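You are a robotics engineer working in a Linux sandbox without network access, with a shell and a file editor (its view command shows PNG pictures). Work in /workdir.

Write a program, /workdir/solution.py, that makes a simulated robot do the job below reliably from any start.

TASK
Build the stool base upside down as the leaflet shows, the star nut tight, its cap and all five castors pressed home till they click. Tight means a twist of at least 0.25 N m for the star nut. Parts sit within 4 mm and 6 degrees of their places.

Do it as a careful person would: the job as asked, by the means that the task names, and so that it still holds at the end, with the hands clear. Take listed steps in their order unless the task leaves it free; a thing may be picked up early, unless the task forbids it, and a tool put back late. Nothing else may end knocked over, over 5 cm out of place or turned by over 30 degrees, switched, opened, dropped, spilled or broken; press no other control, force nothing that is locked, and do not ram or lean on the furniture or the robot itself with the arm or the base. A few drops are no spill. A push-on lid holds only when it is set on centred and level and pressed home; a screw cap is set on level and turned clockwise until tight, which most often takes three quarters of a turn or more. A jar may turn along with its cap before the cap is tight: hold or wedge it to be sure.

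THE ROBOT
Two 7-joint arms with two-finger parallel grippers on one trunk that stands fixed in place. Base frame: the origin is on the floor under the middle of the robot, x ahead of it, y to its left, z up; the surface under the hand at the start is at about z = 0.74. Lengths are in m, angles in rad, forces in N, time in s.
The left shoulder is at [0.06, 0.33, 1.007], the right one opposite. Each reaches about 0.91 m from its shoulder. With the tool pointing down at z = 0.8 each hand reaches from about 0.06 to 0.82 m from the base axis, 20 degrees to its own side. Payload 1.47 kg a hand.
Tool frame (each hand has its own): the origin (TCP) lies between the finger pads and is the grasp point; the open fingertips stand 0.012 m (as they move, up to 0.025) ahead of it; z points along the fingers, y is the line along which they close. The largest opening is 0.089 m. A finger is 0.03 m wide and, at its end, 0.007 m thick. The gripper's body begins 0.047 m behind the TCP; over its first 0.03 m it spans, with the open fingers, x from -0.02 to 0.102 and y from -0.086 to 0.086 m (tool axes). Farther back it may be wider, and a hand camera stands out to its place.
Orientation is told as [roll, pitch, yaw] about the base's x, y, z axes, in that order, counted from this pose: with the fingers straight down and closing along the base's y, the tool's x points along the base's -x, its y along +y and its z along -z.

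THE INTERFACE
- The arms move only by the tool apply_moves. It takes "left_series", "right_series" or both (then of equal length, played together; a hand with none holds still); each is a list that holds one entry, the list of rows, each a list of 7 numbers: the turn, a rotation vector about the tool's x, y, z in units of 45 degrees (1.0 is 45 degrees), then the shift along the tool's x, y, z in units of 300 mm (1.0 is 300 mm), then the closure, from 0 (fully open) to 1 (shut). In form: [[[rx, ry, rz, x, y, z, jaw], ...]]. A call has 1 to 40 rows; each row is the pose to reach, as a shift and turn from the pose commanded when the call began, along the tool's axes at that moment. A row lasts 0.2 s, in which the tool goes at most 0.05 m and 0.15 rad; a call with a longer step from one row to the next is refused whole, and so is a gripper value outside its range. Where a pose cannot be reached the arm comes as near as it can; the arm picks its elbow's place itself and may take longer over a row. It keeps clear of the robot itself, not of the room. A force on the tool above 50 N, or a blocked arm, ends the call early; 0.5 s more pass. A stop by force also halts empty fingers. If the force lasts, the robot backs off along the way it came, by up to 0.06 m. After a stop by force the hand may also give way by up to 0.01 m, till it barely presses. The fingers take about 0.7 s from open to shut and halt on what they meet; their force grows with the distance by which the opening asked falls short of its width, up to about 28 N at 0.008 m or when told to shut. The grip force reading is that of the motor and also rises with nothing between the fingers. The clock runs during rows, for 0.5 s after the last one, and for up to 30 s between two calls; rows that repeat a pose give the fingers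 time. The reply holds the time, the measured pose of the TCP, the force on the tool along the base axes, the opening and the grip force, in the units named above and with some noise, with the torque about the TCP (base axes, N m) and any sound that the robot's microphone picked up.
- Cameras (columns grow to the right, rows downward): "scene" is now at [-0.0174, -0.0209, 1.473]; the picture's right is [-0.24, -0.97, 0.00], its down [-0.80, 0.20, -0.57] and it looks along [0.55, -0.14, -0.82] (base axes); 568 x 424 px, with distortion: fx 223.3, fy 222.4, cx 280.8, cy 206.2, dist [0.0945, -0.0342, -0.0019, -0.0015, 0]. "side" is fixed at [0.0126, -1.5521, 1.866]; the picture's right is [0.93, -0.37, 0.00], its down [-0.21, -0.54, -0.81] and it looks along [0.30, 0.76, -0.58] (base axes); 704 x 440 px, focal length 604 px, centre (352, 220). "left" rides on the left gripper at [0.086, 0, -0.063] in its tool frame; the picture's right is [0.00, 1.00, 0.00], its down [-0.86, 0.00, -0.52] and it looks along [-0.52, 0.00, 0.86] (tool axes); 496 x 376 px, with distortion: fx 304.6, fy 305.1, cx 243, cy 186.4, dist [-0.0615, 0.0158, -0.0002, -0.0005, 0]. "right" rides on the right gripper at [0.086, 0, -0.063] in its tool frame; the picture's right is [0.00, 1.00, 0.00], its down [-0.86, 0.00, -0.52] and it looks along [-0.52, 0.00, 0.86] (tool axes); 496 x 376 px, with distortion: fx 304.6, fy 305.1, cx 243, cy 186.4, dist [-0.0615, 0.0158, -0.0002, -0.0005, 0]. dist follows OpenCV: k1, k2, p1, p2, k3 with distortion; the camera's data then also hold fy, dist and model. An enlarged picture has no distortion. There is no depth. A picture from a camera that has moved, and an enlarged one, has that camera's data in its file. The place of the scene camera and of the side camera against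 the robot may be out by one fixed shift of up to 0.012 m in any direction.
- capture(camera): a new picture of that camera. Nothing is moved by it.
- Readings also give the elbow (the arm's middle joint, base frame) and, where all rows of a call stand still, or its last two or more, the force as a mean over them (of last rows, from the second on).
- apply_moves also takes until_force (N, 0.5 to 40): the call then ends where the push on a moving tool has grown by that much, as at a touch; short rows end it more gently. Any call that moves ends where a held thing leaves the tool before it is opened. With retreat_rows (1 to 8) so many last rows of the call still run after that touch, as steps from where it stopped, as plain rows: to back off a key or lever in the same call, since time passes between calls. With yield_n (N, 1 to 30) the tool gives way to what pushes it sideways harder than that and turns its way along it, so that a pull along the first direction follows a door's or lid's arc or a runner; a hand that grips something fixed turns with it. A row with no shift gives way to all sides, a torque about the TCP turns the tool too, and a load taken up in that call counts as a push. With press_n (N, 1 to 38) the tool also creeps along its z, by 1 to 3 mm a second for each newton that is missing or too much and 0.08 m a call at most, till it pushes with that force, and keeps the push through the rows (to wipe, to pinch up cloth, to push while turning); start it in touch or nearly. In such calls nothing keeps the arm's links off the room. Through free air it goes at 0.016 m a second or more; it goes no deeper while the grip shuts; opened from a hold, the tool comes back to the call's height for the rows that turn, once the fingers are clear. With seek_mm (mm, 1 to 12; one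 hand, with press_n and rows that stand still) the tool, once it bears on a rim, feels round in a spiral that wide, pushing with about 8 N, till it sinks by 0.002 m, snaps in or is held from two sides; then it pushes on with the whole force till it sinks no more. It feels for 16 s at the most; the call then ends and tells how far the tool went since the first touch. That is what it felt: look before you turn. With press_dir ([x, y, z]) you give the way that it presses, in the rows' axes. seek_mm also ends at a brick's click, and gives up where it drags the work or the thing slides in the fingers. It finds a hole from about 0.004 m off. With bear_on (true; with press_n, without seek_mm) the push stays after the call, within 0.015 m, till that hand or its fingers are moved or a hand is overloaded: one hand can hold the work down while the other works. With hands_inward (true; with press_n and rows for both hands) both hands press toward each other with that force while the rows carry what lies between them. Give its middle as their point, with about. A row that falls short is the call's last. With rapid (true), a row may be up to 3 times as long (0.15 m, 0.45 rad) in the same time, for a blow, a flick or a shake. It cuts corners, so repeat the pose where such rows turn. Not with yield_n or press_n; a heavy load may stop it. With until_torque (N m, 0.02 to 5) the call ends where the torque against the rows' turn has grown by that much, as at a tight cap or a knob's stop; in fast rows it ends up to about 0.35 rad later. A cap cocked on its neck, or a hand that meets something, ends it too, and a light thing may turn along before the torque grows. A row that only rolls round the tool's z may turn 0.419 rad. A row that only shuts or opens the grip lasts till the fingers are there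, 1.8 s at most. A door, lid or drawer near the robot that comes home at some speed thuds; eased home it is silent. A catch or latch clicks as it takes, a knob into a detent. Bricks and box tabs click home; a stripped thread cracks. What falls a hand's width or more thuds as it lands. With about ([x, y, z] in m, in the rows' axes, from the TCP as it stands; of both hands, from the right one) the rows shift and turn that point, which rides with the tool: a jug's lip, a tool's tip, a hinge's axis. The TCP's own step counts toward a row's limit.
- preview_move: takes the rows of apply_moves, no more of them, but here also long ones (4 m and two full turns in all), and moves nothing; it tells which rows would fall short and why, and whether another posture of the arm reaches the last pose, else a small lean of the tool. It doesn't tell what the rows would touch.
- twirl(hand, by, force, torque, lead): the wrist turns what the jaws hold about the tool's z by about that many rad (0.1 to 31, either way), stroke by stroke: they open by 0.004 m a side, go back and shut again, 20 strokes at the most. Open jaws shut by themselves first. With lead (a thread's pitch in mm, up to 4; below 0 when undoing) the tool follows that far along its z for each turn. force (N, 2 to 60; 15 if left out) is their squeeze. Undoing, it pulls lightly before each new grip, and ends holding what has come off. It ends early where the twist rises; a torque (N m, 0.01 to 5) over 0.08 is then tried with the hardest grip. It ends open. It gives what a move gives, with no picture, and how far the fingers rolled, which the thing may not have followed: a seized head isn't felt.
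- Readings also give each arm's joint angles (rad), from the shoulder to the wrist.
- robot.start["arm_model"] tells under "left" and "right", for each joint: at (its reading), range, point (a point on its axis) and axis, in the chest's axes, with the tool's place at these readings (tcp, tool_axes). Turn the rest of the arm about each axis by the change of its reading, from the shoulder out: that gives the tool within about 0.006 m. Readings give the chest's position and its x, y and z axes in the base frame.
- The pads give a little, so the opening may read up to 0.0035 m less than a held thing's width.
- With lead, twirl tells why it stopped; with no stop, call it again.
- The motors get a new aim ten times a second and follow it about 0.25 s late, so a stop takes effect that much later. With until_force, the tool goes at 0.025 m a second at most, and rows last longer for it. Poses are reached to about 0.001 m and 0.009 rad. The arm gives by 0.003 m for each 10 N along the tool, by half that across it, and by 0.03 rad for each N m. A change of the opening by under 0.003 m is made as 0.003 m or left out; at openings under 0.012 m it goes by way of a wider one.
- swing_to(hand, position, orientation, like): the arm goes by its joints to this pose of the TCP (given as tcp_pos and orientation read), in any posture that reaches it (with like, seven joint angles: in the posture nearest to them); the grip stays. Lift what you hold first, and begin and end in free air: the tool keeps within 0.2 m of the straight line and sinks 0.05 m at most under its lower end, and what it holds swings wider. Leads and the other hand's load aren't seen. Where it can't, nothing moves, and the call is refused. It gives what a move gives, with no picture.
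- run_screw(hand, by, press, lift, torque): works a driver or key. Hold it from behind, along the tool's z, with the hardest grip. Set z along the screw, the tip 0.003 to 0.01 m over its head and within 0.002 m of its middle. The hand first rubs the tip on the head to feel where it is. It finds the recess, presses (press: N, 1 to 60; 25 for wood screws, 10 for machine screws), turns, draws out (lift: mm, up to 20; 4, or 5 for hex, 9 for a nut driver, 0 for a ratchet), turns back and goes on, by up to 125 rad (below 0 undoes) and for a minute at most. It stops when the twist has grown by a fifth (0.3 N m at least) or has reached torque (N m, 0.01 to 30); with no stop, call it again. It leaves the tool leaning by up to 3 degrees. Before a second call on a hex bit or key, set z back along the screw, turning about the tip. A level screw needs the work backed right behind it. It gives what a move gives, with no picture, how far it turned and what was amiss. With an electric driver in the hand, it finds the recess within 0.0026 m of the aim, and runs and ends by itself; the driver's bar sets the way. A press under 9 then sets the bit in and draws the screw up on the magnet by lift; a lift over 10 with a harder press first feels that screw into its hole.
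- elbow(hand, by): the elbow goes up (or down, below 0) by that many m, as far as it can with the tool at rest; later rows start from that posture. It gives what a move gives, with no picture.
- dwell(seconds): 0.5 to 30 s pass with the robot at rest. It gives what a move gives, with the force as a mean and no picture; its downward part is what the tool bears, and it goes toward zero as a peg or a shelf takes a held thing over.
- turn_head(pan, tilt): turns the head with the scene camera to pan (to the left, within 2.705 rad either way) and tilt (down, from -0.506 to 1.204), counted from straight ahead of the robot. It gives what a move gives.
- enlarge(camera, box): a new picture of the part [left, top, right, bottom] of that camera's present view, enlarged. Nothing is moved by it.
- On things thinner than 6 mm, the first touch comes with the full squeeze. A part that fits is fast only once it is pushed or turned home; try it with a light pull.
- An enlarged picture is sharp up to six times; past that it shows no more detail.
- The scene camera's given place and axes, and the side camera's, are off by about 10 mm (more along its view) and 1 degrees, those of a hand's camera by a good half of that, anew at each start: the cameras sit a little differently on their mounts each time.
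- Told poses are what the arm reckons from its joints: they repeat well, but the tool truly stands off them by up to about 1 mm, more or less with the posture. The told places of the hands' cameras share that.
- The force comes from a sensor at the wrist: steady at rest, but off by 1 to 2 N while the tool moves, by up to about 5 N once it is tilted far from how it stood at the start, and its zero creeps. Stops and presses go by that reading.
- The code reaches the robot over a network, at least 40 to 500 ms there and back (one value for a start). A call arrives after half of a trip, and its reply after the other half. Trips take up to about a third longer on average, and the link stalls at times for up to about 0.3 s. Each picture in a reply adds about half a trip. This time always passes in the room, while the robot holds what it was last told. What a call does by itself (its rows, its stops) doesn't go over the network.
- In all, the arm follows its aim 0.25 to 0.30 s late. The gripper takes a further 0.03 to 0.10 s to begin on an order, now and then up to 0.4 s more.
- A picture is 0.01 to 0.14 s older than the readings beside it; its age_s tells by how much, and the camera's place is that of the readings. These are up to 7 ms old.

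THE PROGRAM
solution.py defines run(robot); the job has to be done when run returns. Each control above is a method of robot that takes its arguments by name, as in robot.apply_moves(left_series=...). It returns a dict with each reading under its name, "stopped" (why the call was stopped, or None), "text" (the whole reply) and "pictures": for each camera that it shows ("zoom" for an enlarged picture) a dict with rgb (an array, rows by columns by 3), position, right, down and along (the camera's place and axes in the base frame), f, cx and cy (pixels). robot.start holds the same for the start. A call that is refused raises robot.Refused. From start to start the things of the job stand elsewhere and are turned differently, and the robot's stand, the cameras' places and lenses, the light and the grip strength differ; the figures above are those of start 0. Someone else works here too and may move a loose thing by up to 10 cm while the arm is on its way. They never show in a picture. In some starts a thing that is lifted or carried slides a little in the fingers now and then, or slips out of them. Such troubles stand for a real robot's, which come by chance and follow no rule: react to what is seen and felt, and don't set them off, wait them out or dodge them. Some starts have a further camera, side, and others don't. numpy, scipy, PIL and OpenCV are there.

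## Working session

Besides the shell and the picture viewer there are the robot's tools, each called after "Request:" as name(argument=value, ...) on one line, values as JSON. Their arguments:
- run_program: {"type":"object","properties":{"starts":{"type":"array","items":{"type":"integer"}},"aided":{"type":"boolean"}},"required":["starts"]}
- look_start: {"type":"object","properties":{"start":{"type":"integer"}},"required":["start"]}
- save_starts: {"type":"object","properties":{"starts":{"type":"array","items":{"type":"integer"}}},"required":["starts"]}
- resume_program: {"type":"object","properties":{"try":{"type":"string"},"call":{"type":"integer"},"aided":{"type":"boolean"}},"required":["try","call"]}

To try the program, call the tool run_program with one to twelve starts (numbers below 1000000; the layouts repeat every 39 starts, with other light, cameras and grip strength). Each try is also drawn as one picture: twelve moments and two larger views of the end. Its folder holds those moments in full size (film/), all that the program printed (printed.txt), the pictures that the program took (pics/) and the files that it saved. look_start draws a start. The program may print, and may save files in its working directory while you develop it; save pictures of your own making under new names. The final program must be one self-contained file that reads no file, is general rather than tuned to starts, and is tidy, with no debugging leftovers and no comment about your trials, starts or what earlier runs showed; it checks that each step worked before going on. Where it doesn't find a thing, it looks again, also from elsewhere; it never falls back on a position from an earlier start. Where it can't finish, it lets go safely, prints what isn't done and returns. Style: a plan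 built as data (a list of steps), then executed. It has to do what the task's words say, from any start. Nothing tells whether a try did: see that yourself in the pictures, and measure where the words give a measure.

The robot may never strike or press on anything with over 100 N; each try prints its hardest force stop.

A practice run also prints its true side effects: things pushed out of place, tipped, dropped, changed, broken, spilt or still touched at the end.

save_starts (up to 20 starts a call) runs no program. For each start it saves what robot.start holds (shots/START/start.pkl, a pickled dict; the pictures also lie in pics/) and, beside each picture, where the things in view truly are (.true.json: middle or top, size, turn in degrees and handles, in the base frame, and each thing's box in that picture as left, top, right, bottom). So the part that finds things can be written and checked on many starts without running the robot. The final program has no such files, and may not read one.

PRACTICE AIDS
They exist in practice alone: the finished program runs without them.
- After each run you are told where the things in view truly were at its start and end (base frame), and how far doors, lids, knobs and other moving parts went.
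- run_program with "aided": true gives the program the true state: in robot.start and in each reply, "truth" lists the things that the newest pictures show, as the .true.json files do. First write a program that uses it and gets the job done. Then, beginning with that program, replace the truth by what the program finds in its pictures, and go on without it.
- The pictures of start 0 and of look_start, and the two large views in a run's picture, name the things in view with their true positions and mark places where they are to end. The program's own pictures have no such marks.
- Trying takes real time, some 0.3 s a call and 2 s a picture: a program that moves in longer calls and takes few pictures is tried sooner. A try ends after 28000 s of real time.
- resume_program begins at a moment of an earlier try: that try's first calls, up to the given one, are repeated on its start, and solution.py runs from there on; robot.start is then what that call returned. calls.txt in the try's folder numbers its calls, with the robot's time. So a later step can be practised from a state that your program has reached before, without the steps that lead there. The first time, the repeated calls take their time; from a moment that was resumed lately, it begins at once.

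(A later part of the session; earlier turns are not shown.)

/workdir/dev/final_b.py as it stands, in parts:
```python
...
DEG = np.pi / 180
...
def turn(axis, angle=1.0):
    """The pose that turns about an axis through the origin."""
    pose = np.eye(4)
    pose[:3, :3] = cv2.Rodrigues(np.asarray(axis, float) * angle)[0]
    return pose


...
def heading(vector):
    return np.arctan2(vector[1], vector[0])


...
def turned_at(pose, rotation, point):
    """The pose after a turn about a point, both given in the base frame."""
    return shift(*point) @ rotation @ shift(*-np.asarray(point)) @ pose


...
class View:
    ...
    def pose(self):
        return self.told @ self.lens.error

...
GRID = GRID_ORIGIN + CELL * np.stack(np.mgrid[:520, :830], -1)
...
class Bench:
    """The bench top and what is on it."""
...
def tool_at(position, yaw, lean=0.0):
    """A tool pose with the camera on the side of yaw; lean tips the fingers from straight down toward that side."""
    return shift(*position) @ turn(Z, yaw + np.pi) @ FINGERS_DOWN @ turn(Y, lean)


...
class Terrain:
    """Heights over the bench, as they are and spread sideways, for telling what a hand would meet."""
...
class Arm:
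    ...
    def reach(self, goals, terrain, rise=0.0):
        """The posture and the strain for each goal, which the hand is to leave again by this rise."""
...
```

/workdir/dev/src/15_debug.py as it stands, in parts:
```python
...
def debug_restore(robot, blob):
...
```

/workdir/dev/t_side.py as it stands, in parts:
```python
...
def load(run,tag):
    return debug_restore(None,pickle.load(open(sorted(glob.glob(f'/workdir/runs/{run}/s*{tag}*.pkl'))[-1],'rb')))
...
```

```bash
cd /workdir/dev; cat src/35_bench.py | head -190; sed -n 1,200p src/20_shapes.py | grep -n "LEG\b\|LEAFLET\|HAND_SOLIDS\|def finger" -A6 | head -120
```

```text
# ---------------------------------------------------------------------------------------------- bench

CELL = 2 * MM
GRID_ORIGIN = np.array([0.10, -0.90])
GRID = GRID_ORIGIN + CELL * np.stack(np.mgrid[:520, :830], -1)
UPRIGHT, UPSIDE_DOWN = np.eye(4), turn(X, np.pi)
LEG_YAWS = np.add.outer([0, 180], [-4, -2, 0, 2, 4]).ravel() * DEG
WIDER_LEG_YAWS = np.add.outer([0, 180], range(-12, 13, 2)).ravel() * DEG
BASE_TOP = 39 * MM          # about how high a thing lies that has come to rest on the hub
PEG_SEAT = 18.3 * MM        # how high the washer lies on its peg
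ON_SIDE, ON_OTHER_SIDE = turn(X, 90 * DEG), turn(X, -90 * DEG)
LEG_RESTS = (UPRIGHT, turn(Y, DEG) @ ON_SIDE, turn(Y, DEG) @ ON_OTHER_SIDE, turn(Y, 3 * DEG) @ UPSIDE_DOWN)


@dataclass(eq=False)
class Kind:
    """A sort of thing: how it looks from above, and the ways it can rest on a level top."""
    name: str
    shape: Shape
    count: int
    colour: str
    patch: tuple            # length and width of its colour patch, in mm; one number for a disc
    patch_height: float
    rests: tuple = (UPRIGHT,)
    period: float = 360     # it looks the same after this turn about its z, in degrees (0: after any)
    tilts: tuple = (0,)     # it is let go at one of these angles about its x, best first, and falls into a rest
    loose: bool = True      # one of the job's parts, which the hands may move

    @property
    def middle(self):
        """The middle of its bulk: on the axis of a round thing, between the wheels of a castor."""
        return self.shape.middle * ((0, 0, 0) if self.name == "castor" else (1, 1, 1) if self.period == 360 else Z)

    def resting(self, rest, x, y, level, yaw=0.0):
        """The pose in one of its rests, with its middle over x, y."""
        pose = turn(Z, yaw) @ rest
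        middle = carry(pose, self.middle)
        return grounded(self.shape, shift(x - middle[0], y - middle[1]) @ pose, level)

    def yaws(self, rest, step):
        period = self.period if abs(rest[2, 2]) > 0.99 else 360
        return np.arange(0, max(period, 1), step) * DEG

    def any_way(self, pose):
        """Turns that cover the ways in which a thing may lean on something; a leg keeps the heading of this pose."""
        if self.name == "leg":
            return [turn(Z, heading(pose[:3, 0]) + yaw) @ turn(Y, pitch * DEG) @ turn(X, roll * DEG)
                    for yaw in LEG_YAWS[::2] for pitch in range(-24, 25, 8) for roll in range(0, 360, 20)]
        heights = np.linspace(1, -1, 130)
        around = np.sqrt(1 - heights ** 2) * np.exp(2.4j * np.arange(len(heights)))
        return [swing(Z, up) @ turn(Z, yaw) for up in np.column_stack([around.real, around.imag, heights])
                for yaw in self.yaws(UPRIGHT, 18)]


KINDS = {kind.name: kind for kind in [
    Kind("leaflet", LEAFLET, 1, "grey", (80, 420), 0.0, loose=False),
    Kind("hub", HUB, 1, "grey", (112,), 0.038, period=72),
    Kind("plate", PLATE, 1, "grey", (106,), 0.005, (UPRIGHT, UPSIDE_DOWN), period=0),
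    Kind("leg", LEG, 5, "dark", (172, 24), 0.026, LEG_RESTS, tilts=(0, 31, 90, 121)),
    Kind("castor", CASTOR, 5, "grey", (48,), 0.040, (ON_SIDE, ON_OTHER_SIDE), tilts=(90,)),
    Kind("nut", NUT, 1, "red", (38,), 0.014, (UPRIGHT, UPSIDE_DOWN), period=72, tilts=(0, 35, 73)),
    Kind("washer", WASHER, 1, "yellow", (28,), 0.020, period=0),
    Kind("cap", CAP, 1, "yellow", (16,), 0.012, (UPRIGHT, UPSIDE_DOWN, ON_SIDE), period=0, tilts=(0, 25, 90)),
    Kind("block", BLOCK, 1, "wood", (210, 160), 0.028, loose=False),
    Kind("peg board", PEG_BOARD, 1, "wood", (190, 56), 0.008, loose=False)]}


@dataclass(eq=False)
class Thing:
    kind: Kind
    pose: np.ndarray
    score: float = np.inf       # how well it matched the pictures of the whole bench
    sure: bool = False          # its pose is known well enough to take hold of it
    place: np.ndarray = None    # its pose in the hub's frame, once it is fitted
    clicked: bool = False       # it was heard to click, or has had the firmest push
    home: bool = False          # it is all the way down, tight or clicked

    @property
    def name(self):
        return self.kind.name

    @property
    def free(self):
        return self.kind.loose and self.place is None

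    @property
    def lies_well(self):
        """Whether it lies in the rest from which it is fitted: a castor on its side, all else upright."""
        up = self.pose[2, :3]
        return (abs(up[1]) if self.name == "castor" else up[2]) > np.cos(6 * DEG)

    @property
    def body(self):
        return self.kind.shape, self.pose

    @property
    def middle(self):
        return carry(self.pose, self.kind.middle)


def cells(points):
    """Grid indices of points."""
    index = np.round((np.asarray(points)[..., :2] - GRID_ORIGIN) / CELL).astype(int)
    return np.clip(index[..., 0], 0, GRID.shape[0] - 1), np.clip(index[..., 1], 0, GRID.shape[1] - 1)


def footprint(bodies, grow=0.0):
    mask = np.zeros(GRID.shape[:2], np.uint8)
    for shape, pose in bodies:
        for solid in shape.solids:
            cv2.fillConvexPoly(mask, cv2.convexHull(np.column_stack(cells(carry(pose, solid))[::-1])), 1)
    return grown(mask, round(grow / CELL)) > 0


def room_in(mask):
    """How far each cell lies from the nearest one outside the mask."""
    return cv2.distanceTransform(mask.astype(np.uint8), cv2.DIST_L2, 5) * CELL


def relief(bodies, level):
    """The height of the top of the bodies over each cell of the grid."""
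    heights = np.full(GRID.shape[:2], level, np.float32)
    for shape, pose in bodies:
        under = footprint([(shape, pose)])
        origins = carry(inv(pose), np.insert(GRID[under], 2, 2.0, 1))
        heights[under] = np.maximum(heights[under], 2.0 - shape.entry(origins, -pose[2:3, :3], -0.5 * MM))
    return heights


def evidence(views, colour, height, hidden_by=(), finger_margin=6):
    """For each cell, the share of the views that show this colour at its height; steep views count most."""
    votes, weights = np.zeros((2, *GRID.shape[:2]), np.float32)
    for view in views:
        pixels = view.project(np.dstack([GRID, np.broadcast_to(height, votes.shape)]))
        clear = ~(view.covered([view.fingers], finger_margin) | view.covered(hidden_by, 3 * MM * view.focal / 0.4))
        slant = length(GRID - view.pose[:2, 3]) / (view.pose[2, 3] - height)
        weight = sampled(clear.astype(np.float32), pixels) / (1 + slant ** 2) ** 3
        votes += weight * sampled(view.colours[colour].astype(np.float32), pixels)
        weights += weight
    return votes / (weights + 0.003)


def patch_kernel(patch, yaw):
    """Weights that answer with 1 to a patch of this size and heading that stands free."""
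    half = np.array(patch) / 2
    span = int((length(half) + 12) * MM / CELL)
    offsets = np.stack(np.mgrid[-span:span + 1, -span:span + 1], -1) * CELL / MM @ turn(Z, yaw)[:2, :2]
    outside = length(offsets) - half[0] if len(patch) == 1 else (np.abs(offsets) - half).max(-1)
    inner, ring = outside <= 0, (outside > 3) & (outside < 11)
    return (inner / inner.sum() - 0.7 * ring / ring.sum()).astype(np.float32)


def patches(votes, patch, count, allowed):
    """The places (x, y, heading, score) where the votes form such a patch, best first."""
    yaws = np.arange(0, 180, 3 if len(patch) == 2 else 180) * DEG
    scores, headings = np.full(votes.shape, -1, np.float32), np.zeros(votes.shape)
    for yaw in yaws:
        score = cv2.filter2D(votes, -1, patch_kernel(patch, yaw), borderType=cv2.BORDER_CONSTANT)
        headings[score > scores] = yaw
        scores = np.maximum(scores, score)
    scores[~allowed] = -1
    found = []
    while len(found) < count and scores.max() > 0.3:
        best = np.unravel_index(scores.argmax(), scores.shape)
        found.append((*GRID[best], headings[best], scores[best]))
        offsets = np.abs((GRID - GRID[best]) @ turn(Z, headings[best])[:2, :2]) / MM
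        scores[(offsets[..., 0] < 0.85 * patch[0]) & (offsets[..., 1] < patch[-1])] = -1
    return found


def learn_bench_hue(views, level):
    """The commonest hue in front of the robot."""
    pixels = np.stack(np.meshgrid(np.arange(0, views[0].size[0], 4), np.arange(0, views[0].size[1] * 2 // 3, 4)), -1)
    hues = []
    for view in views:
        ahead = (np.abs(view.on_plane(pixels, level)[..., :2] - [0.56, -0.08]) < [0.18, 0.45]).all(-1)
        hues.append(view.hue()[0][pixels[..., 1], pixels[..., 0]][ahead])
    hues = np.vstack(hues)
    hue = np.median(hues, 0)
    for radius in (0.1, 0.06, 0.04, 0.04):
        hue = hues[length(hues - hue) < radius].mean(0)
    return hue


def facing(views, point, count=3):
    """Those of the views that show a point best."""
    def slant(view):
        pixel = view.project(point)
        column, row = np.clip(pixel, 0, view.size - 1).astype(int)
        hidden = not view.shows(pixel, 12) or view.covered([view.fingers], 20)[row, column]
170:def finger_reach(gap):
171-    """How far the fingertips stand ahead of the grasp point at an opening."""
172-    return np.sqrt(0.055 ** 2 - (gap / 2 - 0.009) ** 2) - 0.030
173-
174-
175:def finger_solids(gap):
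176-    """The two fingers in the tool's frame, in mm."""
177-    y, z = gap / 2 / MM, finger_reach(gap) / MM
178-    return both_sides([box((-15, 15), (y, y + 6.5), (z - 41, z)), box((-9, 9), (y + 6, y + 14), (z - 41, z - 7)),
179-                       box((-14, 14), (y, y + 15), (z - 53, z - 39)) + box((-14, 14), (14, y + 33), (z - 70, z - 64))
180-                       + box((-8, 8), (14, y + 42), (z - 85, z - 72))])
181-
--
183:HAND_SOLIDS = [box((-25, 25), (-49, 49), (-47,)) + box((-38, 38), (-48, 48), (-190,)),
184-               box((-53, -25), (-18, 18), (-122, -78)), box((72, 106), (-14, 14), (-99, -62)),
185-               box((75,), (-6, 6), (-95, -82)) + box((35,), (-6, 6), (-125, -110))]
186:HUB, LEG, PLATE, WASHER = hub_shape(), leg_shape(), plate_shape(), washer_shape()
187-NUT, CAP, CASTOR = nut_shape(), cap_shape(), castor_shape()
188-BLOCK = Shape([box((-105, 105), (-80, 80), (0, 28))])
189-PEG_BOARD = Shape([box((-95, 95), (-28, 28), (0, 8))])
190:LEAFLET = Shape([box((-5, 193), (-210, 210), (0,)) + box((160, 193), (-210, 210), (268,))])
191-
192-
```

```bash
cd /workdir/dev; cat > mont.py <<'E'
import sys,cv2,glob,numpy as np
run=sys.argv[1]; ims=[]
for n in sys.argv[2:]:
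    f=glob.glob(f'/workdir/runs/{run}/pics/{int(n):03d}_zoom.png')
    if not f: continue
    im=cv2.resize(cv2.imread(f[0]),(496,376)); cv2.putText(im,n,(5,20),0,0.7,(0,255,255),2); ims.append(im)
while len(ims)%3: ims.append(ims[0]*0)
cv2.imwrite('m.png',np.vstack([np.hstack(ims[i:i+3]) for i in range(0,len(ims),3)]))
E
sed -n 190,226p ../runs/032_start354/calls.txt | awk '{printf "%s:%s:%s  ", $1,$2,substr($4,1,5)} END{print ""}'; python3 mont.py 032_start354 237 239 242 272 274 302; cat dv.py | head -40; ls ../runs/030_start315/s*.pkl
```

```text
190:394.1:swing  191:396.9:swing  192:397.1:enlar  193:399.0:swing  194:399.2:enlar  195:402.2:swing  196:402.4:enlar  197:404.8:swing  198:405.0:enlar  199:407.0:swing  200:409.2:swing  201:409.4:enlar  202:411.6:swing  203:411.8:enlar  204:414.3:swing  205:414.5:enlar  206:416.8:swing  207:417.0:enlar  208:439.5:swing  209:441.7:swing  210:444.5:swing  211:444.7:enlar  212:447.9:swing  213:449.0:apply  214:449.2:enlar  215:474.0:apply  216:476.1:swing  217:478.2:swing  218:480.9:swing  219:481.1:enlar  220:484.0:swing  221:484.2:enlar  222:486.8:swing  223:487.0:enlar  224:490.0:swing  225:490.2:enlar  226:491.9:swing  
import glob,pickle,time,os
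for _f in sorted(glob.glob('/workdir/dev/src/*.py')): exec(compile(open(_f).read(),_f,'exec'))
from mont import mont
def pk(f,lens,gap=0.0889):
    z=pickle.load(open(f,'rb'));v=View(z['pictures']['zoom'],lens,gap);v.truth=z.get('truth',[]);return v
def overlay(v,bodies,others=(),s=1,gamma=0.7,crop=None):
    im=(255*(v.rgb[:,:,::-1]/255)**gamma).astype(np.uint8).copy()
    if s!=1: im=cv2.resize(im,None,fx=s,fy=s,interpolation=cv2.INTER_CUBIC)
    px=np.zeros((0,2))
    if bodies:
        _,px,_=visible_edges(v,bodies,others)
        for p in px: cv2.circle(im,tuple((((p+.5)*s-.5)*16).astype(int)),8,(0,255,0),-1,cv2.LINE_AA,4)
    if crop and len(px):
        c=(px.min(0)+px.max(0))/2*s;r=max((px.max(0)-px.min(0))*[1,1.32])*s*crop/2
        im=cv2.getRectSubPix(im,(int(2*r),int(2*r/1.32)),tuple(map(float,c)))
    return im
def vv(run,n):
    z=pickle.load(open(f'{run}/v{n:04d}.pkl','rb'));p=dict(z['picture']);p['rgb']=cv2.imdecode(p['rgb'],1)
    v=View(p,Lens([z.get('offset',np.zeros(6))],z['error'],z['hue']),z['gap']);v.truth=z['truth'];v.number=n;v.hand=z['hand'];return v
def show(run,ns,cols=3,w=496,s=1,gamma=0.7,raw=False):
    ims=[]
    for n in ns:
        v=vv(run,n);bodies=[];others=[]
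        for f in sorted(glob.glob(f'{run}/f{n:04d}_*.pkl')):
            z=pickle.load(open(f,'rb'));bodies+=[(KINDS[a].shape,p) for a,p in z['bodies']]
        im=overlay(v,[] if raw else bodies,s=s,gamma=gamma);cv2.putText(im,str(n),(3,14),0,0.5,(0,255,255),1);ims.append(im)
    mont(ims,cols,w=w)
../runs/030_start315/s0042_set_the_hub_wher.pkl
../runs/030_start315/s0068_set_the_hub_wher.pkl
../runs/030_start315/s0090_drop_the_five_le.pkl
../runs/030_start315/s0090_set_the_hub_wher.pkl
../runs/030_start315/s0112_drop_the_five_le.pkl
../runs/030_start315/s0112_leg_done.pkl
../runs/030_start315/s0137_drop_the_five_le.pkl
../runs/030_start315/s0137_leg_done.pkl
../runs/030_start315/s0163_drop_the_five_le.pkl
../runs/030_start315/s0163_leg_done.pkl
../runs/030_start315/s0199_drop_the_five_le.pkl
../runs/030_start315/s0199_leg_done.pkl
../runs/030_start315/s0219_drop_the_five_le.pkl
../runs/030_start315/s0246_lay_the_clamp_pl.pkl
../runs/030_start315/s0246_leg_done.pkl
../runs/030_start315/s0278_lay_the_washer_o.pkl
../runs/030_start315/s0278_plate_done.pkl
../runs/030_start315/s0311_set_the_star_nut.pkl
../runs/030_start315/s0311_washer_done.pkl
../runs/030_start315/s0340_nut_done.pkl
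../runs/030_start315/s0340_screw_the_star_n.pkl
../runs/030_start315/s0376_press_the_cap_ho.pkl
../runs/030_start315/s0376_tight.pkl
../runs/030_start315/s0409_cap_done.pkl
../runs/030_start315/s0409_press_the_five_c.pkl
../runs/030_start315/s0449_castor_done.pkl
../runs/030_start315/s0449_press_the_five_c.pkl
../runs/030_start315/s0492_castor_done.pkl
../runs/030_start315/s0492_press_the_five_c.pkl
../runs/030_start315/s0529_castor_done.pkl
../runs/030_start315/s0529_press_the_five_c.pkl
../runs/030_start315/s0565_castor_done.pkl
../runs/030_start315/s0565_press_the_five_c.pkl
../runs/030_start315/s0605_castor_done.pkl
../runs/030_start315/s0605_end.pkl
```

View /workdir/dev/m.png

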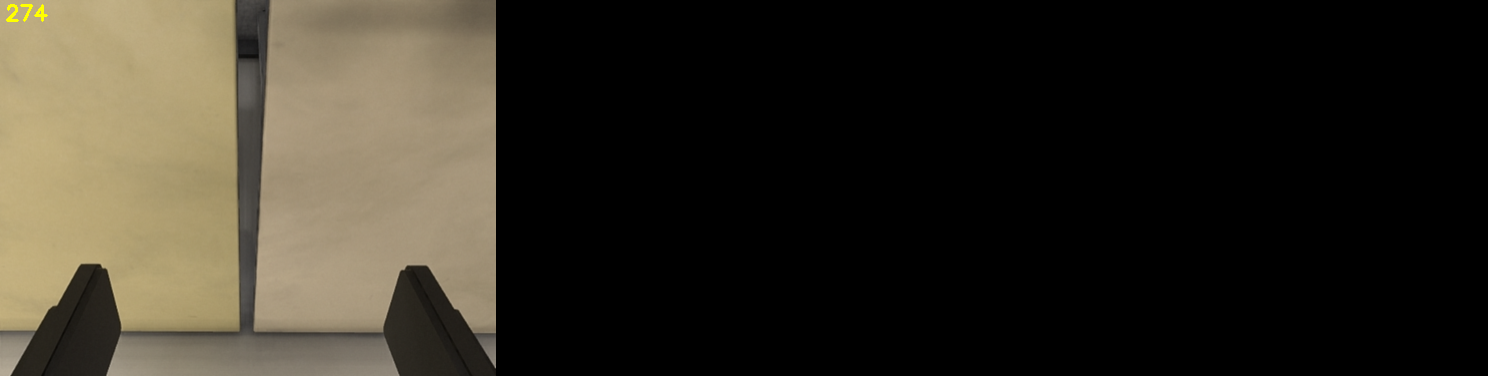

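```bash
cd /workdir/dev; mv mont.py pm.py; ls __pycache__ 2>/dev/null; cat > mont.py <<'E'
import cv2,numpy as np
def mont(ims,cols=3,w=496,out='/workdir/dev/m.png'):
    ims=[cv2.resize(im,(w,int(w*0.758)),interpolation=cv2.INTER_AREA) for im in ims]
    while len(ims)%cols: ims.append(ims[0]*0)
    cv2.imwrite(out,np.vstack([np.hstack(ims[i:i+cols]) for i in range(0,len(ims),cols)]))
E
python3 - <<'E'
import glob,json,numpy as np
for f in sorted(glob.glob('/workdir/runs/032_start354/pics/*_zoom.json')):
    j=json.load(open(f)); p=np.array(j['position']);a=np.array(j['along'])
    s=p+a*(0.76-p[2])/a[2]
    if s[0]>0.8 and s[1]>0.2: print(f[-13:-10],p.round(3),s.round(3),round(j['f']))
E
```

```text
216 [0.807 0.466 0.911] [0.849 0.416 0.76 ] 290
243 [0.924 0.376 0.972] [0.924 0.376 0.76 ] 359
246 [0.877 0.402 0.966] [0.922 0.376 0.76 ] 360
310 [0.922 0.38  0.975] [0.922 0.379 0.76 ] 357
312 [0.877 0.404 0.969] [0.923 0.378 0.76 ] 358
339 [0.923 0.376 0.971] [0.922 0.376 0.76 ] 356
342 [0.878 0.401 0.966] [0.923 0.376 0.76 ] 357
397 [0.922 0.379 0.975] [0.922 0.379 0.76 ] 357
399 [0.878 0.404 0.969] [0.922 0.378 0.76 ] 356
426 [0.922 0.376 0.972] [0.922 0.377 0.76 ] 356
429 [0.878 0.402 0.965] [0.922 0.377 0.76 ] 357
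```

```bash
cd /workdir/dev; python3 - <<'E'
import glob,json,numpy as np
for f in sorted(glob.glob('/workdir/runs/032_start354/pics/*_zoom.json')):
    n=int(f[-13:-10])
    if n<205 or n>400: continue
    j=json.load(open(f)); p=np.array(j['position']);a=np.array(j['along'])
    s=p+a*(0.76-p[2])/a[2]
    if p[2]<1.1: print(n,p.round(3),s.round(3),round(j['f']))
E
python3 pm.py 032_start354 216 243 246 250 310 312; ls ../runs/032_start354/pics | sed -n 125,175p | grep png | tr '\n' ' '
```

```text
206 [0.538 0.052 0.874] [ 0.558 -0.014  0.76 ] 355
210 [0.538 0.053 0.892] [ 0.561 -0.024  0.76 ] 289
216 [0.807 0.466 0.911] [0.849 0.416 0.76 ] 290
243 [0.924 0.376 0.972] [0.924 0.376 0.76 ] 359
246 [0.877 0.402 0.966] [0.922 0.376 0.76 ] 360
271 [ 0.802 -0.594  0.97 ] [ 0.801 -0.594  0.76 ] 365
274 [ 0.645 -0.593  0.903] [ 0.794 -0.593  0.76 ] 366
278 [ 0.684 -0.588  0.872] [ 0.892 -0.575  0.76 ] 289
310 [0.922 0.38  0.975] [0.922 0.379 0.76 ] 357
312 [0.877 0.404 0.969] [0.923 0.378 0.76 ] 358
339 [0.923 0.376 0.971] [0.922 0.376 0.76 ] 356
342 [0.878 0.401 0.966] [0.923 0.376 0.76 ] 357
367 [ 0.798 -0.593  0.971] [ 0.798 -0.593  0.76 ] 366
369 [ 0.642 -0.593  0.904] [ 0.793 -0.593  0.76 ] 366
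372 [ 0.845 -0.617  0.92 ] [ 0.798 -0.613  0.76 ] 301
397 [0.922 0.379 0.975] [0.922 0.379 0.76 ] 357
399 [0.878 0.404 0.969] [0.922 0.378 0.76 ] 356
229_zoom.png 232_zoom.png 234_zoom.png 236_zoom.png 238_zoom.png 243_zoom.png 246_zoom.png 252_zoom.png 254_zoom.png 256_zoom.png 258_zoom.png 261_zoom.png 263_zoom.png 265_zoom.png 268_zoom.png 271_zoom.png 274_zoom.png 278_zoom.png 288_zoom.png 290_zoom.png 292_zoom.png 294_zoom.png 299_zoom.png 301_zoom.png 303_zoom.png 
```

```bash
cd /workdir/dev; python3 pm.py 032_start354 216 243 246 271 274 278 367 369 372
```

```text
(no output)
```

View /workdir/dev/m.png

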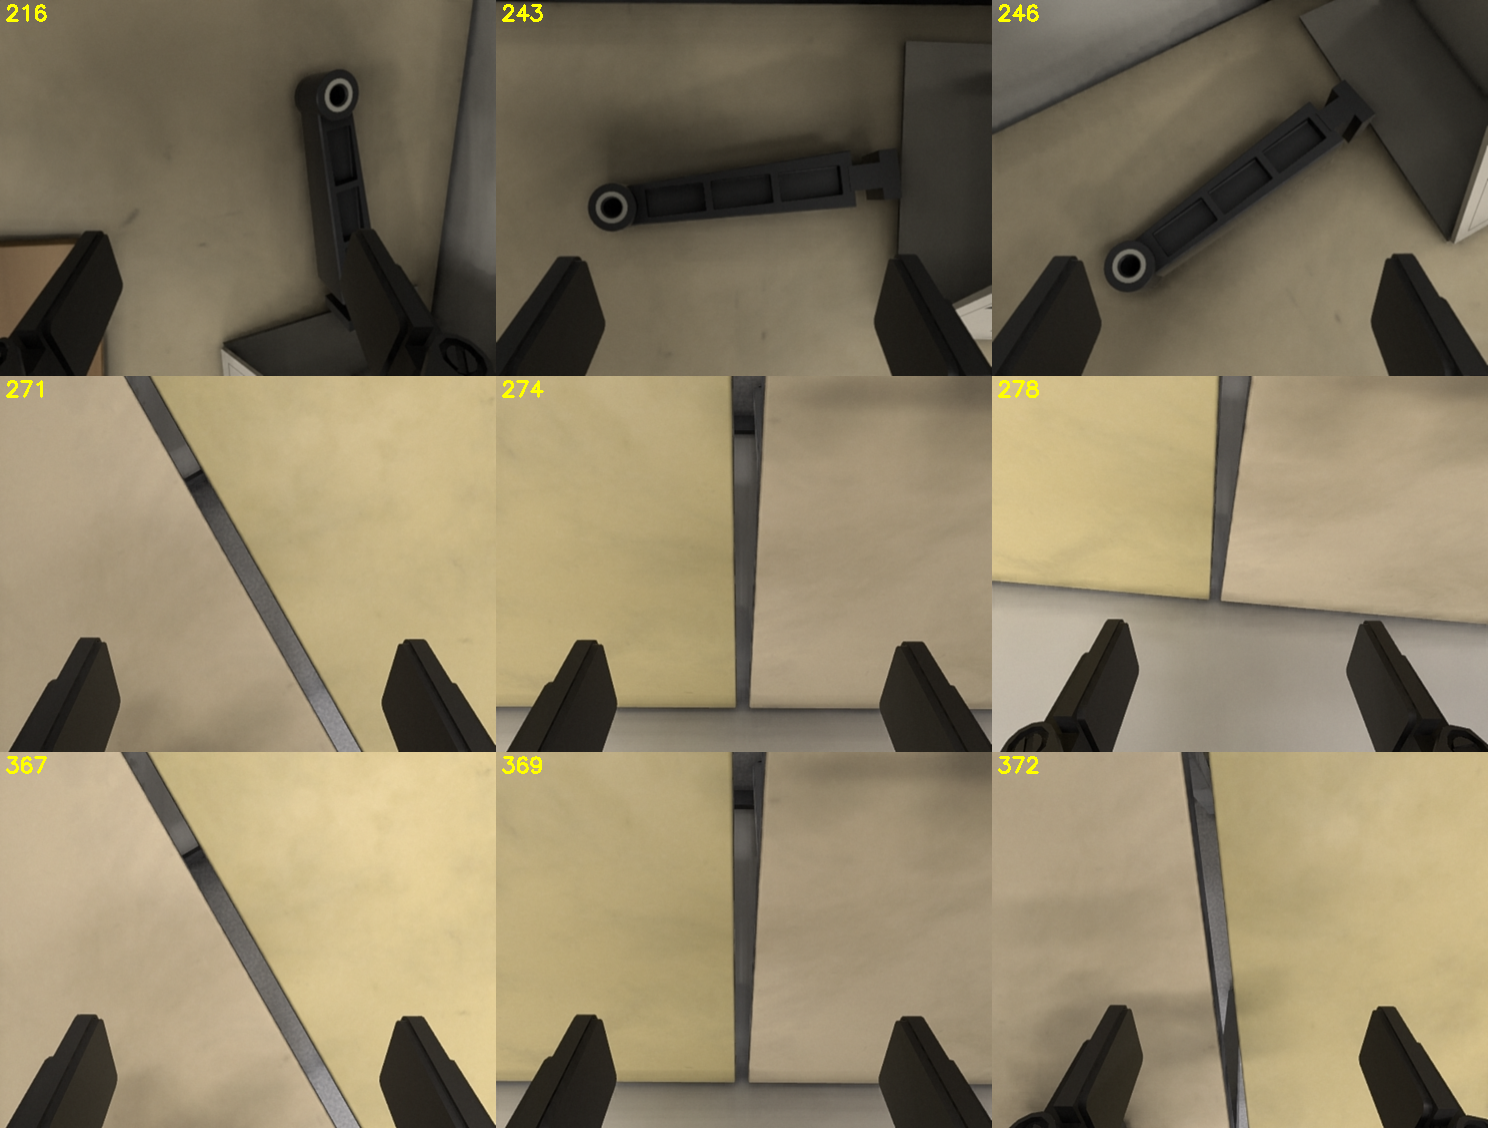

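```bash
cd /workdir/dev; sed -n 190,349p src/35_bench.py
```

```text
        hidden = not view.shows(pixel, 12) or view.covered([view.fingers], 20)[row, column]
        return length(unit(point - view.pose[:3, 3])[:2]) + 0.5 * (not view.shows(pixel, 45)) + 10 * hidden

    ranked = sorted(views, key=slant)
    return ranked[:1] + [view for view in ranked[1:count] if slant(view) < 10]


class Bench:
    """The bench top and what is on it."""

    def __init__(self, level):
        self.level = level
        self.top = np.ones(GRID.shape[:2], bool)
        self.things = []
        self.bad_grips = []     # tool poses in which taking hold of something failed

    def all(self, name):
        return [thing for thing in self.things if thing.name == name]

    def fitted(self, name):
        return [thing for thing in self.assembly() if thing.name == name]

    @property
    def hub(self):
        if not self.all("hub"):
            raise Trouble("the hub was not found")
        return self.all("hub")[0]

    def assembly(self):
        """The hub and what is fitted to it."""
        return [thing for thing in self.things if thing.place is not None]

    def move_assembly(self, pose):
        for thing in self.assembly():
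            thing.pose = pose @ thing.place

    def bodies(self, *but):
        return [thing.body for thing in self.things if thing not in but]

    def riders(self):
        """The loose parts that lie over other parts."""
        def lies_over(upper, lower):
            skin = carry(upper.pose, skin_of(upper.kind.shape))
            over = skin[room_in(footprint([lower.body]))[cells(skin)] > 4 * MM]
            return len(over) > 5 and (over[:, 2] > relief([lower.body], self.level)[cells(over)] - 4 * MM).mean() > 0.8

        parts = [thing for thing in self.things if thing.kind.loose]
        return [upper for upper, lower in itertools.permutations(parts, 2) if upper.free
                and length(upper.middle - lower.middle) < upper.kind.shape.radius + lower.kind.shape.radius
                and lies_over(upper, lower)]

    def find_top(self, views, finger_margin):
        bare = evidence(views, "bench", self.level, finger_margin=finger_margin) > 0.4
        bare = cv2.morphologyEx(bare.astype(np.uint8), cv2.MORPH_OPEN, np.ones((5, 5), np.uint8))
        _, labels, stats, _ = cv2.connectedComponentsWithStats(bare)
        largest = np.argwhere(labels == 1 + stats[1:, cv2.CC_STAT_AREA].argmax())[:, ::-1].astype(np.int32)
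        corners = cv2.boxPoints(cv2.minAreaRect(largest)).round().astype(np.int32)
        self.top = cv2.fillConvexPoly(np.zeros_like(bare), corners, 1) > 0

    def find_leaflet(self, views, finger_margin):
        """The leaflet's foot is a long straight border with bare bench before it and none behind."""
        covered = 1 - evidence(views, "bench", self.level, finger_margin=finger_margin)
        span = int(0.24 / CELL)
        offsets = np.stack(np.mgrid[-span:span + 1, -span:span + 1], -1) * CELL
        best = (0.0, None)
        for yaw in np.arange(-30, 31, 1.5) * DEG:
            depth, side = (offsets @ turn(Z, yaw)[:2, :2]).transpose(2, 0, 1)
            foot = (depth > 0) & (depth < 0.03) & (np.abs(side) < 0.21)
            before = (depth > -0.02) & (depth < 0.02) & (np.abs(side) < 0.23) & ~foot
            scores = cv2.filter2D(covered, -1, (foot / foot.sum() - before / before.sum()).astype(np.float32))
            scores[~self.inside(0.05)] = 0
            if scores.max() > best[0]:
                x, y = GRID[np.unravel_index(scores.argmax(), scores.shape)]
                best = scores.max(), shift(x, y, self.level) @ turn(Z, yaw)
        return [Thing(KINDS["leaflet"], best[1])] if best[0] > 0.5 else []

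    def supports(self, kind, x, y, *but):
        """The levels on which a thing at x, y may rest: the bench, and whatever else lies there."""
        span = 0.04 if kind.name == "plate" else 0.012
        near = [thing.body for thing in self.things if thing not in but and thing.name != "leaflet"
                and length(thing.middle[:2] - [x, y]) < thing.kind.shape.radius + span]
        heights = relief(near, self.level)[length(GRID - [x, y]) < span]
        top = np.percentile(heights, 90 if kind.name == "plate" else 70)
        return [self.level] + [top] * int(top > self.level + 2 * MM)

    def guesses(self, kind, x, y, *but, yaws=None):
        """Poses for a thing seen at x, y: in each of its rests, on each support."""
        levels = self.supports(kind, x, y, *but) + [self.level + PEG_SEAT] * (kind.name == "washer")
        return [kind.resting(rest, x, y, level, yaw) for rest in kind.rests for level in levels
                for yaw in (kind.yaws(rest, 8) if yaws is None else yaws)]

    def sightings(self, kind, views, allowed, calibrated, on_base=False):
        """What looks like a thing of this kind in the allowed cells: on the bench, or on top of the base."""
        known = [thing for thing in self.things if thing.kind.colour != "wood" or kind.colour == "wood"]
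        bright = kind.colour in ("red", "yellow")
        hidden_by = [thing.body for thing in known if (not bright or thing.kind.colour == kind.colour)
                     and (thing.place is None or not on_base)]
        height = self.level + (BASE_TOP + kind.middle[2] if on_base else kind.patch_height)
        votes = evidence(views, kind.colour, height, hidden_by, 8 if calibrated else 25)
        count = kind.count - len(self.all(kind.name)) + 2 * kind.loose
        for x, y, yaw, score in patches(votes, kind.patch, count, allowed):
            if not kind.loose:
                yield Thing(kind, kind.resting(UPRIGHT, x, y, self.level, yaw), score)
                continue
            guesses = self.guesses(kind, x, y, yaws=yaw + LEG_YAWS if kind.name == "leg" else None)
            near = facing(views, np.array([x, y, height]), 3 if calibrated else 1)
            radius = 0.03 if on_base else 0.012 if calibrated else 0.04
            pose, agreement = locate(alone(kind.shape), guesses, near, radius, RESTING if calibrated else LEVEL,
                                     [thing.body for thing in known])
            score += agreement * (3 if kind.name == "hub" else 1) - 0.25
            plain = kind.name == "leg" and tilt_of(pose) < 1 * DEG and agreement > 0.55 and score > 1.0
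            debug("found", kind.name, carry(pose, kind.middle).round(4), round(score, 2), round(agreement, 2), round(tilt_of(pose) / DEG), on_base)
            yield Thing(kind, pose, score, sure=plain)

    def find(self, kind, views, mirages=(), calibrated=True):
        """Adds the things of a kind that the views show, as many as are missing, but none at these mirages."""
        if len(self.all(kind.name)) >= kind.count:
            return
        if kind.name == "leaflet":
            self.things += self.find_leaflet(views, 8 if calibrated else 25)
            return
        allowed = self.inside(0.004) & ~footprint([thing.body for thing in mirages if thing.kind is kind])
        found = list(self.sightings(kind, views, allowed, calibrated))
        if kind.name in STACK and self.assembly():
            allowed &= footprint([thing.body for thing in self.assembly()], 0.02)
            allowed &= length(GRID - self.hub.pose[:2, 3]) > kind.patch[0] / 2 * MM
            found += self.sightings(kind, views, allowed, calibrated, on_base=True)
        for thing in sorted(found, key=lambda thing: -thing.score):
            rivals = [other for other in self.all(kind.name) if length(other.middle - thing.middle) < 0.03]
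            if thing.score > 0.4 and not rivals and len(self.all(kind.name)) < kind.count:
                self.things.append(thing)

    def inside(self, margin):
        """The cells that lie this far inside the edge of the bench top."""
        return room_in(self.top) > margin


def calibrate(views, poses, level):
    """The mount error of a camera, and the hub's true pose, from the poses in which its views show the hub."""
    marks = np.array([[0, 0, 38], [50, 0, 38], [-50, 0, 38], [0, 50, 38], [0, -50, 38]]) * MM
    seen = [carry(inv(view.pose) @ pose, marks) for view, pose in zip(views, poses)]

    def unpack(values):
        return nudged(np.eye(4), values[:6]), shift(*values[6:9]) @ turn(Z, values[9])

    def misses(values):
        error, hub = unpack(values)
        rows = []
        for view, points in zip(views, seen):
            miss = carry(inv(view.told @ error) @ hub, marks) - points
            distance, ray = length(points[0]), unit(points[0])
            rows.append((miss - 0.7 * np.outer(miss @ ray, ray)).ravel() / (0.15 * MM + 0.001 * distance))
        return np.concatenate(rows + [values[:3] / 0.012, values[3:6] / (1.2 * DEG), [(values[8] - level) / 0.004]])

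    start = np.concatenate([np.zeros(6), poses[-1][:3, 3], [heading(poses[-1][:3, 0])]])
    values = least_squares(misses, start, loss="soft_l1", x_scale=0.01).x
    worst = np.sqrt((misses(values)[:-7].reshape(len(views), -1) ** 2).mean(1))
    return *unpack(values), worst
```

```bash
cd /workdir/dev; cat > t_far.py <<'E'
from t_side import *
job=debug_restore(None,pickle.load(open('/workdir/runs/030_start315/s0199_leg_done.pkl','rb')));b=job.bench
for t in b.things: print(t.name,t.middle,round(heading(t.pose[:3,0])/DEG),t.free)
arm=job.arms[0];print(arm.chain.points,arm.chain.tool[:3,3],arm.chain.low,arm.chain.high)
g=GRID[b.top];print(g.min(0),g.max(0))
ter=Terrain(Bench(b.level))
for x in (0.85,0.88,0.90,0.92,0.94,0.96):
    for yaw in (0,180,90):
        row=[]
        for lean in range(0,75,5):
            t=tool_at([x,0.40,0.775],yaw*DEG,0)
            t=turned_at(t,turn(Y,-lean*DEG),t[:3,3])
            row.append(arm.reach([t],ter)[1][0])
        print(x,yaw,np.round(row,1))
E
python3 t_far.py
```

```text
hub [ 0.551 -0.066  0.778] 12 False
leaflet [0.918 0.07  0.873] -2 False
plate [ 0.729 -0.331  0.746] 1 True
leg [0.848 0.428 0.759] 85 True
leg [ 0.441 -0.017  0.759] 156 False
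leg [0.563 0.054 0.759] 84 False
leg [ 0.47  -0.155  0.759] -132 False
leg [ 0.669 -0.041  0.759] 12 False
castor [ 0.431 -0.101  0.763] -91 True
castor [0.665 0.07  0.763] -23 True
castor [ 0.437 -0.473  0.763] -150 True
castor [ 0.65  -0.481  0.763] 138 True
castor [ 0.542 -0.488  0.763] 30 True
nut [0.625 0.183 0.746] 5 True
washer [0.706 0.238 0.759] 0 True
cap [0.699 0.483 0.745] 0 True
block [ 0.498 -0.326  0.753] 0 False
peg board [0.718 0.302 0.743] 78 False
[[0.06  0.33  1.007]
 [0.06  0.33  1.007]
 [0.039 0.511 1.236]
 [0.081 0.489 1.258]
 [0.353 0.273 1.304]
 [0.353 0.273 1.304]
 [0.408 0.219 1.207]] [0.408 0.22  1.057] [-3.054 -2.025 -3.054 -0.052 -3.054 -1.658 -3.054] [3.054 2.059 3.054 3.159 3.054 3.107 3.054]
[ 0.344 -0.586] [0.984 0.618]
0.85 0 [inf inf inf inf 0.3 0.  0.  0.1 0.4 0.7 1.  0.8 0.7 0.7 inf]
0.85 180 [inf inf inf inf 0.9 0.6 0.4 0.3 0.5 0.7 1.  1.  1.2 1.2 inf]
0.85 90 [inf inf inf inf 0.3 0.  0.  0.1 0.4 0.7 1.  1.  1.  1.  inf]
0.88 0 [inf inf inf inf inf inf 0.3 0.  0.2 0.5 0.8 1.  1.  0.8 1. ]
0.88 180 [inf inf inf inf inf inf 0.8 0.4 0.4 0.5 0.8 1.1 1.  1.2 inf]
0.88 90 [inf inf inf inf inf inf 0.3 0.  0.2 0.5 0.8 1.  1.  1.  inf]
0.9 0 [inf inf inf inf inf inf inf 0.7 0.2 0.3 0.6 0.9 1.  1.  inf]
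0.9 180 [inf inf inf inf inf inf inf 1.3 0.5 0.4 0.6 0.9 1.2 1.1 inf]
0.9 90 [inf inf inf inf inf inf inf 0.7 0.2 0.3 0.6 0.9 1.  1.  inf]
0.92 0 [inf inf inf inf inf inf inf inf inf 0.8 0.7 0.9 1.2 1.4 inf]
0.92 180 [inf inf inf inf inf inf inf inf inf 1.2 0.9 1.  1.3 1.5 inf]
0.92 90 [inf inf inf inf inf inf inf inf inf 0.8 0.7 0.9 1.2 1.5 inf]
0.94 0 [inf inf inf inf inf inf inf inf inf inf inf inf inf inf inf]
0.94 180 [inf inf inf inf inf inf inf inf inf inf inf inf inf inf inf]
0.94 90 [inf inf inf inf inf inf inf inf inf inf inf inf inf inf inf]
0.96 0 [inf inf inf inf inf inf inf inf inf inf inf inf inf inf inf]
0.96 180 [inf inf inf inf inf inf inf inf inf inf inf inf inf inf inf]
0.96 90 [inf inf inf inf inf inf inf inf inf inf inf inf inf inf inf]
```

```bash
cd /workdir/dev; python3 - <<'E'
import glob,json,numpy as np
L=[]
for f in sorted(glob.glob('/workdir/runs/032_start357/pics/*_zoom.json')):
    n=int(f[-13:-10])
    j=json.load(open(f)); p=np.array(j['position']);a=np.array(j['along'])
    s=p+a*(0.76-p[2])/a[2]
    L.append((n,p.round(3),s.round(3),round(j['f']),j.get('t')))
for l in L:
    if 400<l[0]<490: print(*l)
print(j.keys())
E
sed -n 385,440p ../runs/032_start357/calls.txt | awk '{printf "%s:%s:%s  ", $1,$2,substr($4,1,5)} END{print ""}'; grep -h "^examine leg" ../runs/0{22,23,25,30}_*/log.txt | awk '{printf "%.2f\n",$NF}' | sort | awk '{c[substr($1,1,3) (substr($1,4,1)<5?"0":"5")]++} END{for(k in c)print k,c[k]}' | sort
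```

```text
408 [0.581 0.149 0.935] [0.556 0.076 0.76 ] 314 None
412 [ 0.606 -0.047  0.924] [0.521 0.003 0.76 ] 435 None
419 [ 0.493 -0.08   0.92 ] [0.534 0.006 0.76 ] 427 None
426 [ 0.486 -0.077  0.913] [0.535 0.004 0.76 ] 426 None
431 [ 0.615 -0.019  0.914] [ 0.524 -0.002  0.76 ] 432 None
444 [0.651 0.369 0.922] [0.65  0.369 0.76 ] 1054 None
448 [0.65  0.242 0.867] [0.65  0.353 0.76 ] 1054 None
452 [0.724 0.326 0.889] [0.657 0.365 0.76 ] 1213 None
457 [0.724 0.325 0.865] [0.67  0.357 0.76 ] 938 None
468 [0.392 0.081 1.155] [0.447 0.082 0.76 ] 289 None
470 [0.671 0.08  1.156] [0.726 0.08  0.76 ] 289 None
472 [0.673 0.36  1.156] [0.727 0.359 0.76 ] 289 None
474 [0.393 0.36  1.156] [0.447 0.359 0.76 ] 289 None
478 [ 0.393 -0.52   1.156] [ 0.448 -0.52   0.76 ] 289 None
480 [ 0.672 -0.521  1.156] [ 0.726 -0.523  0.76 ] 289 None
482 [ 0.673 -0.221  1.155] [ 0.727 -0.221  0.76 ] 289 None
484 [ 0.393 -0.22   1.156] [ 0.448 -0.222  0.76 ] 289 None
486 [ 0.531 -0.004  0.99 ] [ 0.532 -0.004  0.76 ] 1075 None
488 [ 0.531 -0.13   0.936] [0.531 0.052 0.76 ] 1075 None
dict_keys(['position', 'right', 'down', 'along', 'f', 'cx', 'cy', 'age_s'])
385:1008.4:apply  386:1008.8:enlar  387:1011.2:apply  388:1012.9:apply  389:1014.2:apply  390:1017.1:swing  391:1019.2:swing  392:1025.4:apply  393:1027.0:apply  394:1029.0:swing  395:1031.6:swing  396:1034.3:swing  397:1035.8:apply  398:1036.2:enlar  399:1037.8:apply  400:1039.9:swing  401:1041.5:apply  402:1041.9:enlar  403:1047.7:apply  404:1049.6:swing  405:1051.2:apply  406:1051.6:enlar  407:1053.5:apply  408:1056.6:apply  409:1058.1:apply  410:1060.2:apply  411:1060.6:enlar  412:1062.5:apply  413:1065.4:swing  414:1066.7:apply  415:1069.1:apply  416:1071.8:swing  417:1073.9:swing  418:1076.6:apply  419:1078.9:swing  420:1081.8:swing  421:1082.2:enlar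  422:1085.1:swing  423:1085.5:enlar  424:1088.7:swing  425:1089.1:enlar  426:1092.6:swing  427:1093.0:enlar  428:1095.2:swing  429:1097.5:apply  430:1099.1:swing  431:1099.5:enlar  432:1102.6:swing  433:1103.0:enlar  434:1106.5:swing  435:1106.9:enlar  436:1109.6:swing  437:1110.0:enlar  438:1115.8:swing  439:1116.2:enlar  440:1118.8:swing  
0.35 1
0.40 1
0.45 4
0.50 2
0.55 7
0.60 14
0.65 43
0.70 54
0.75 14
0.80 1
```

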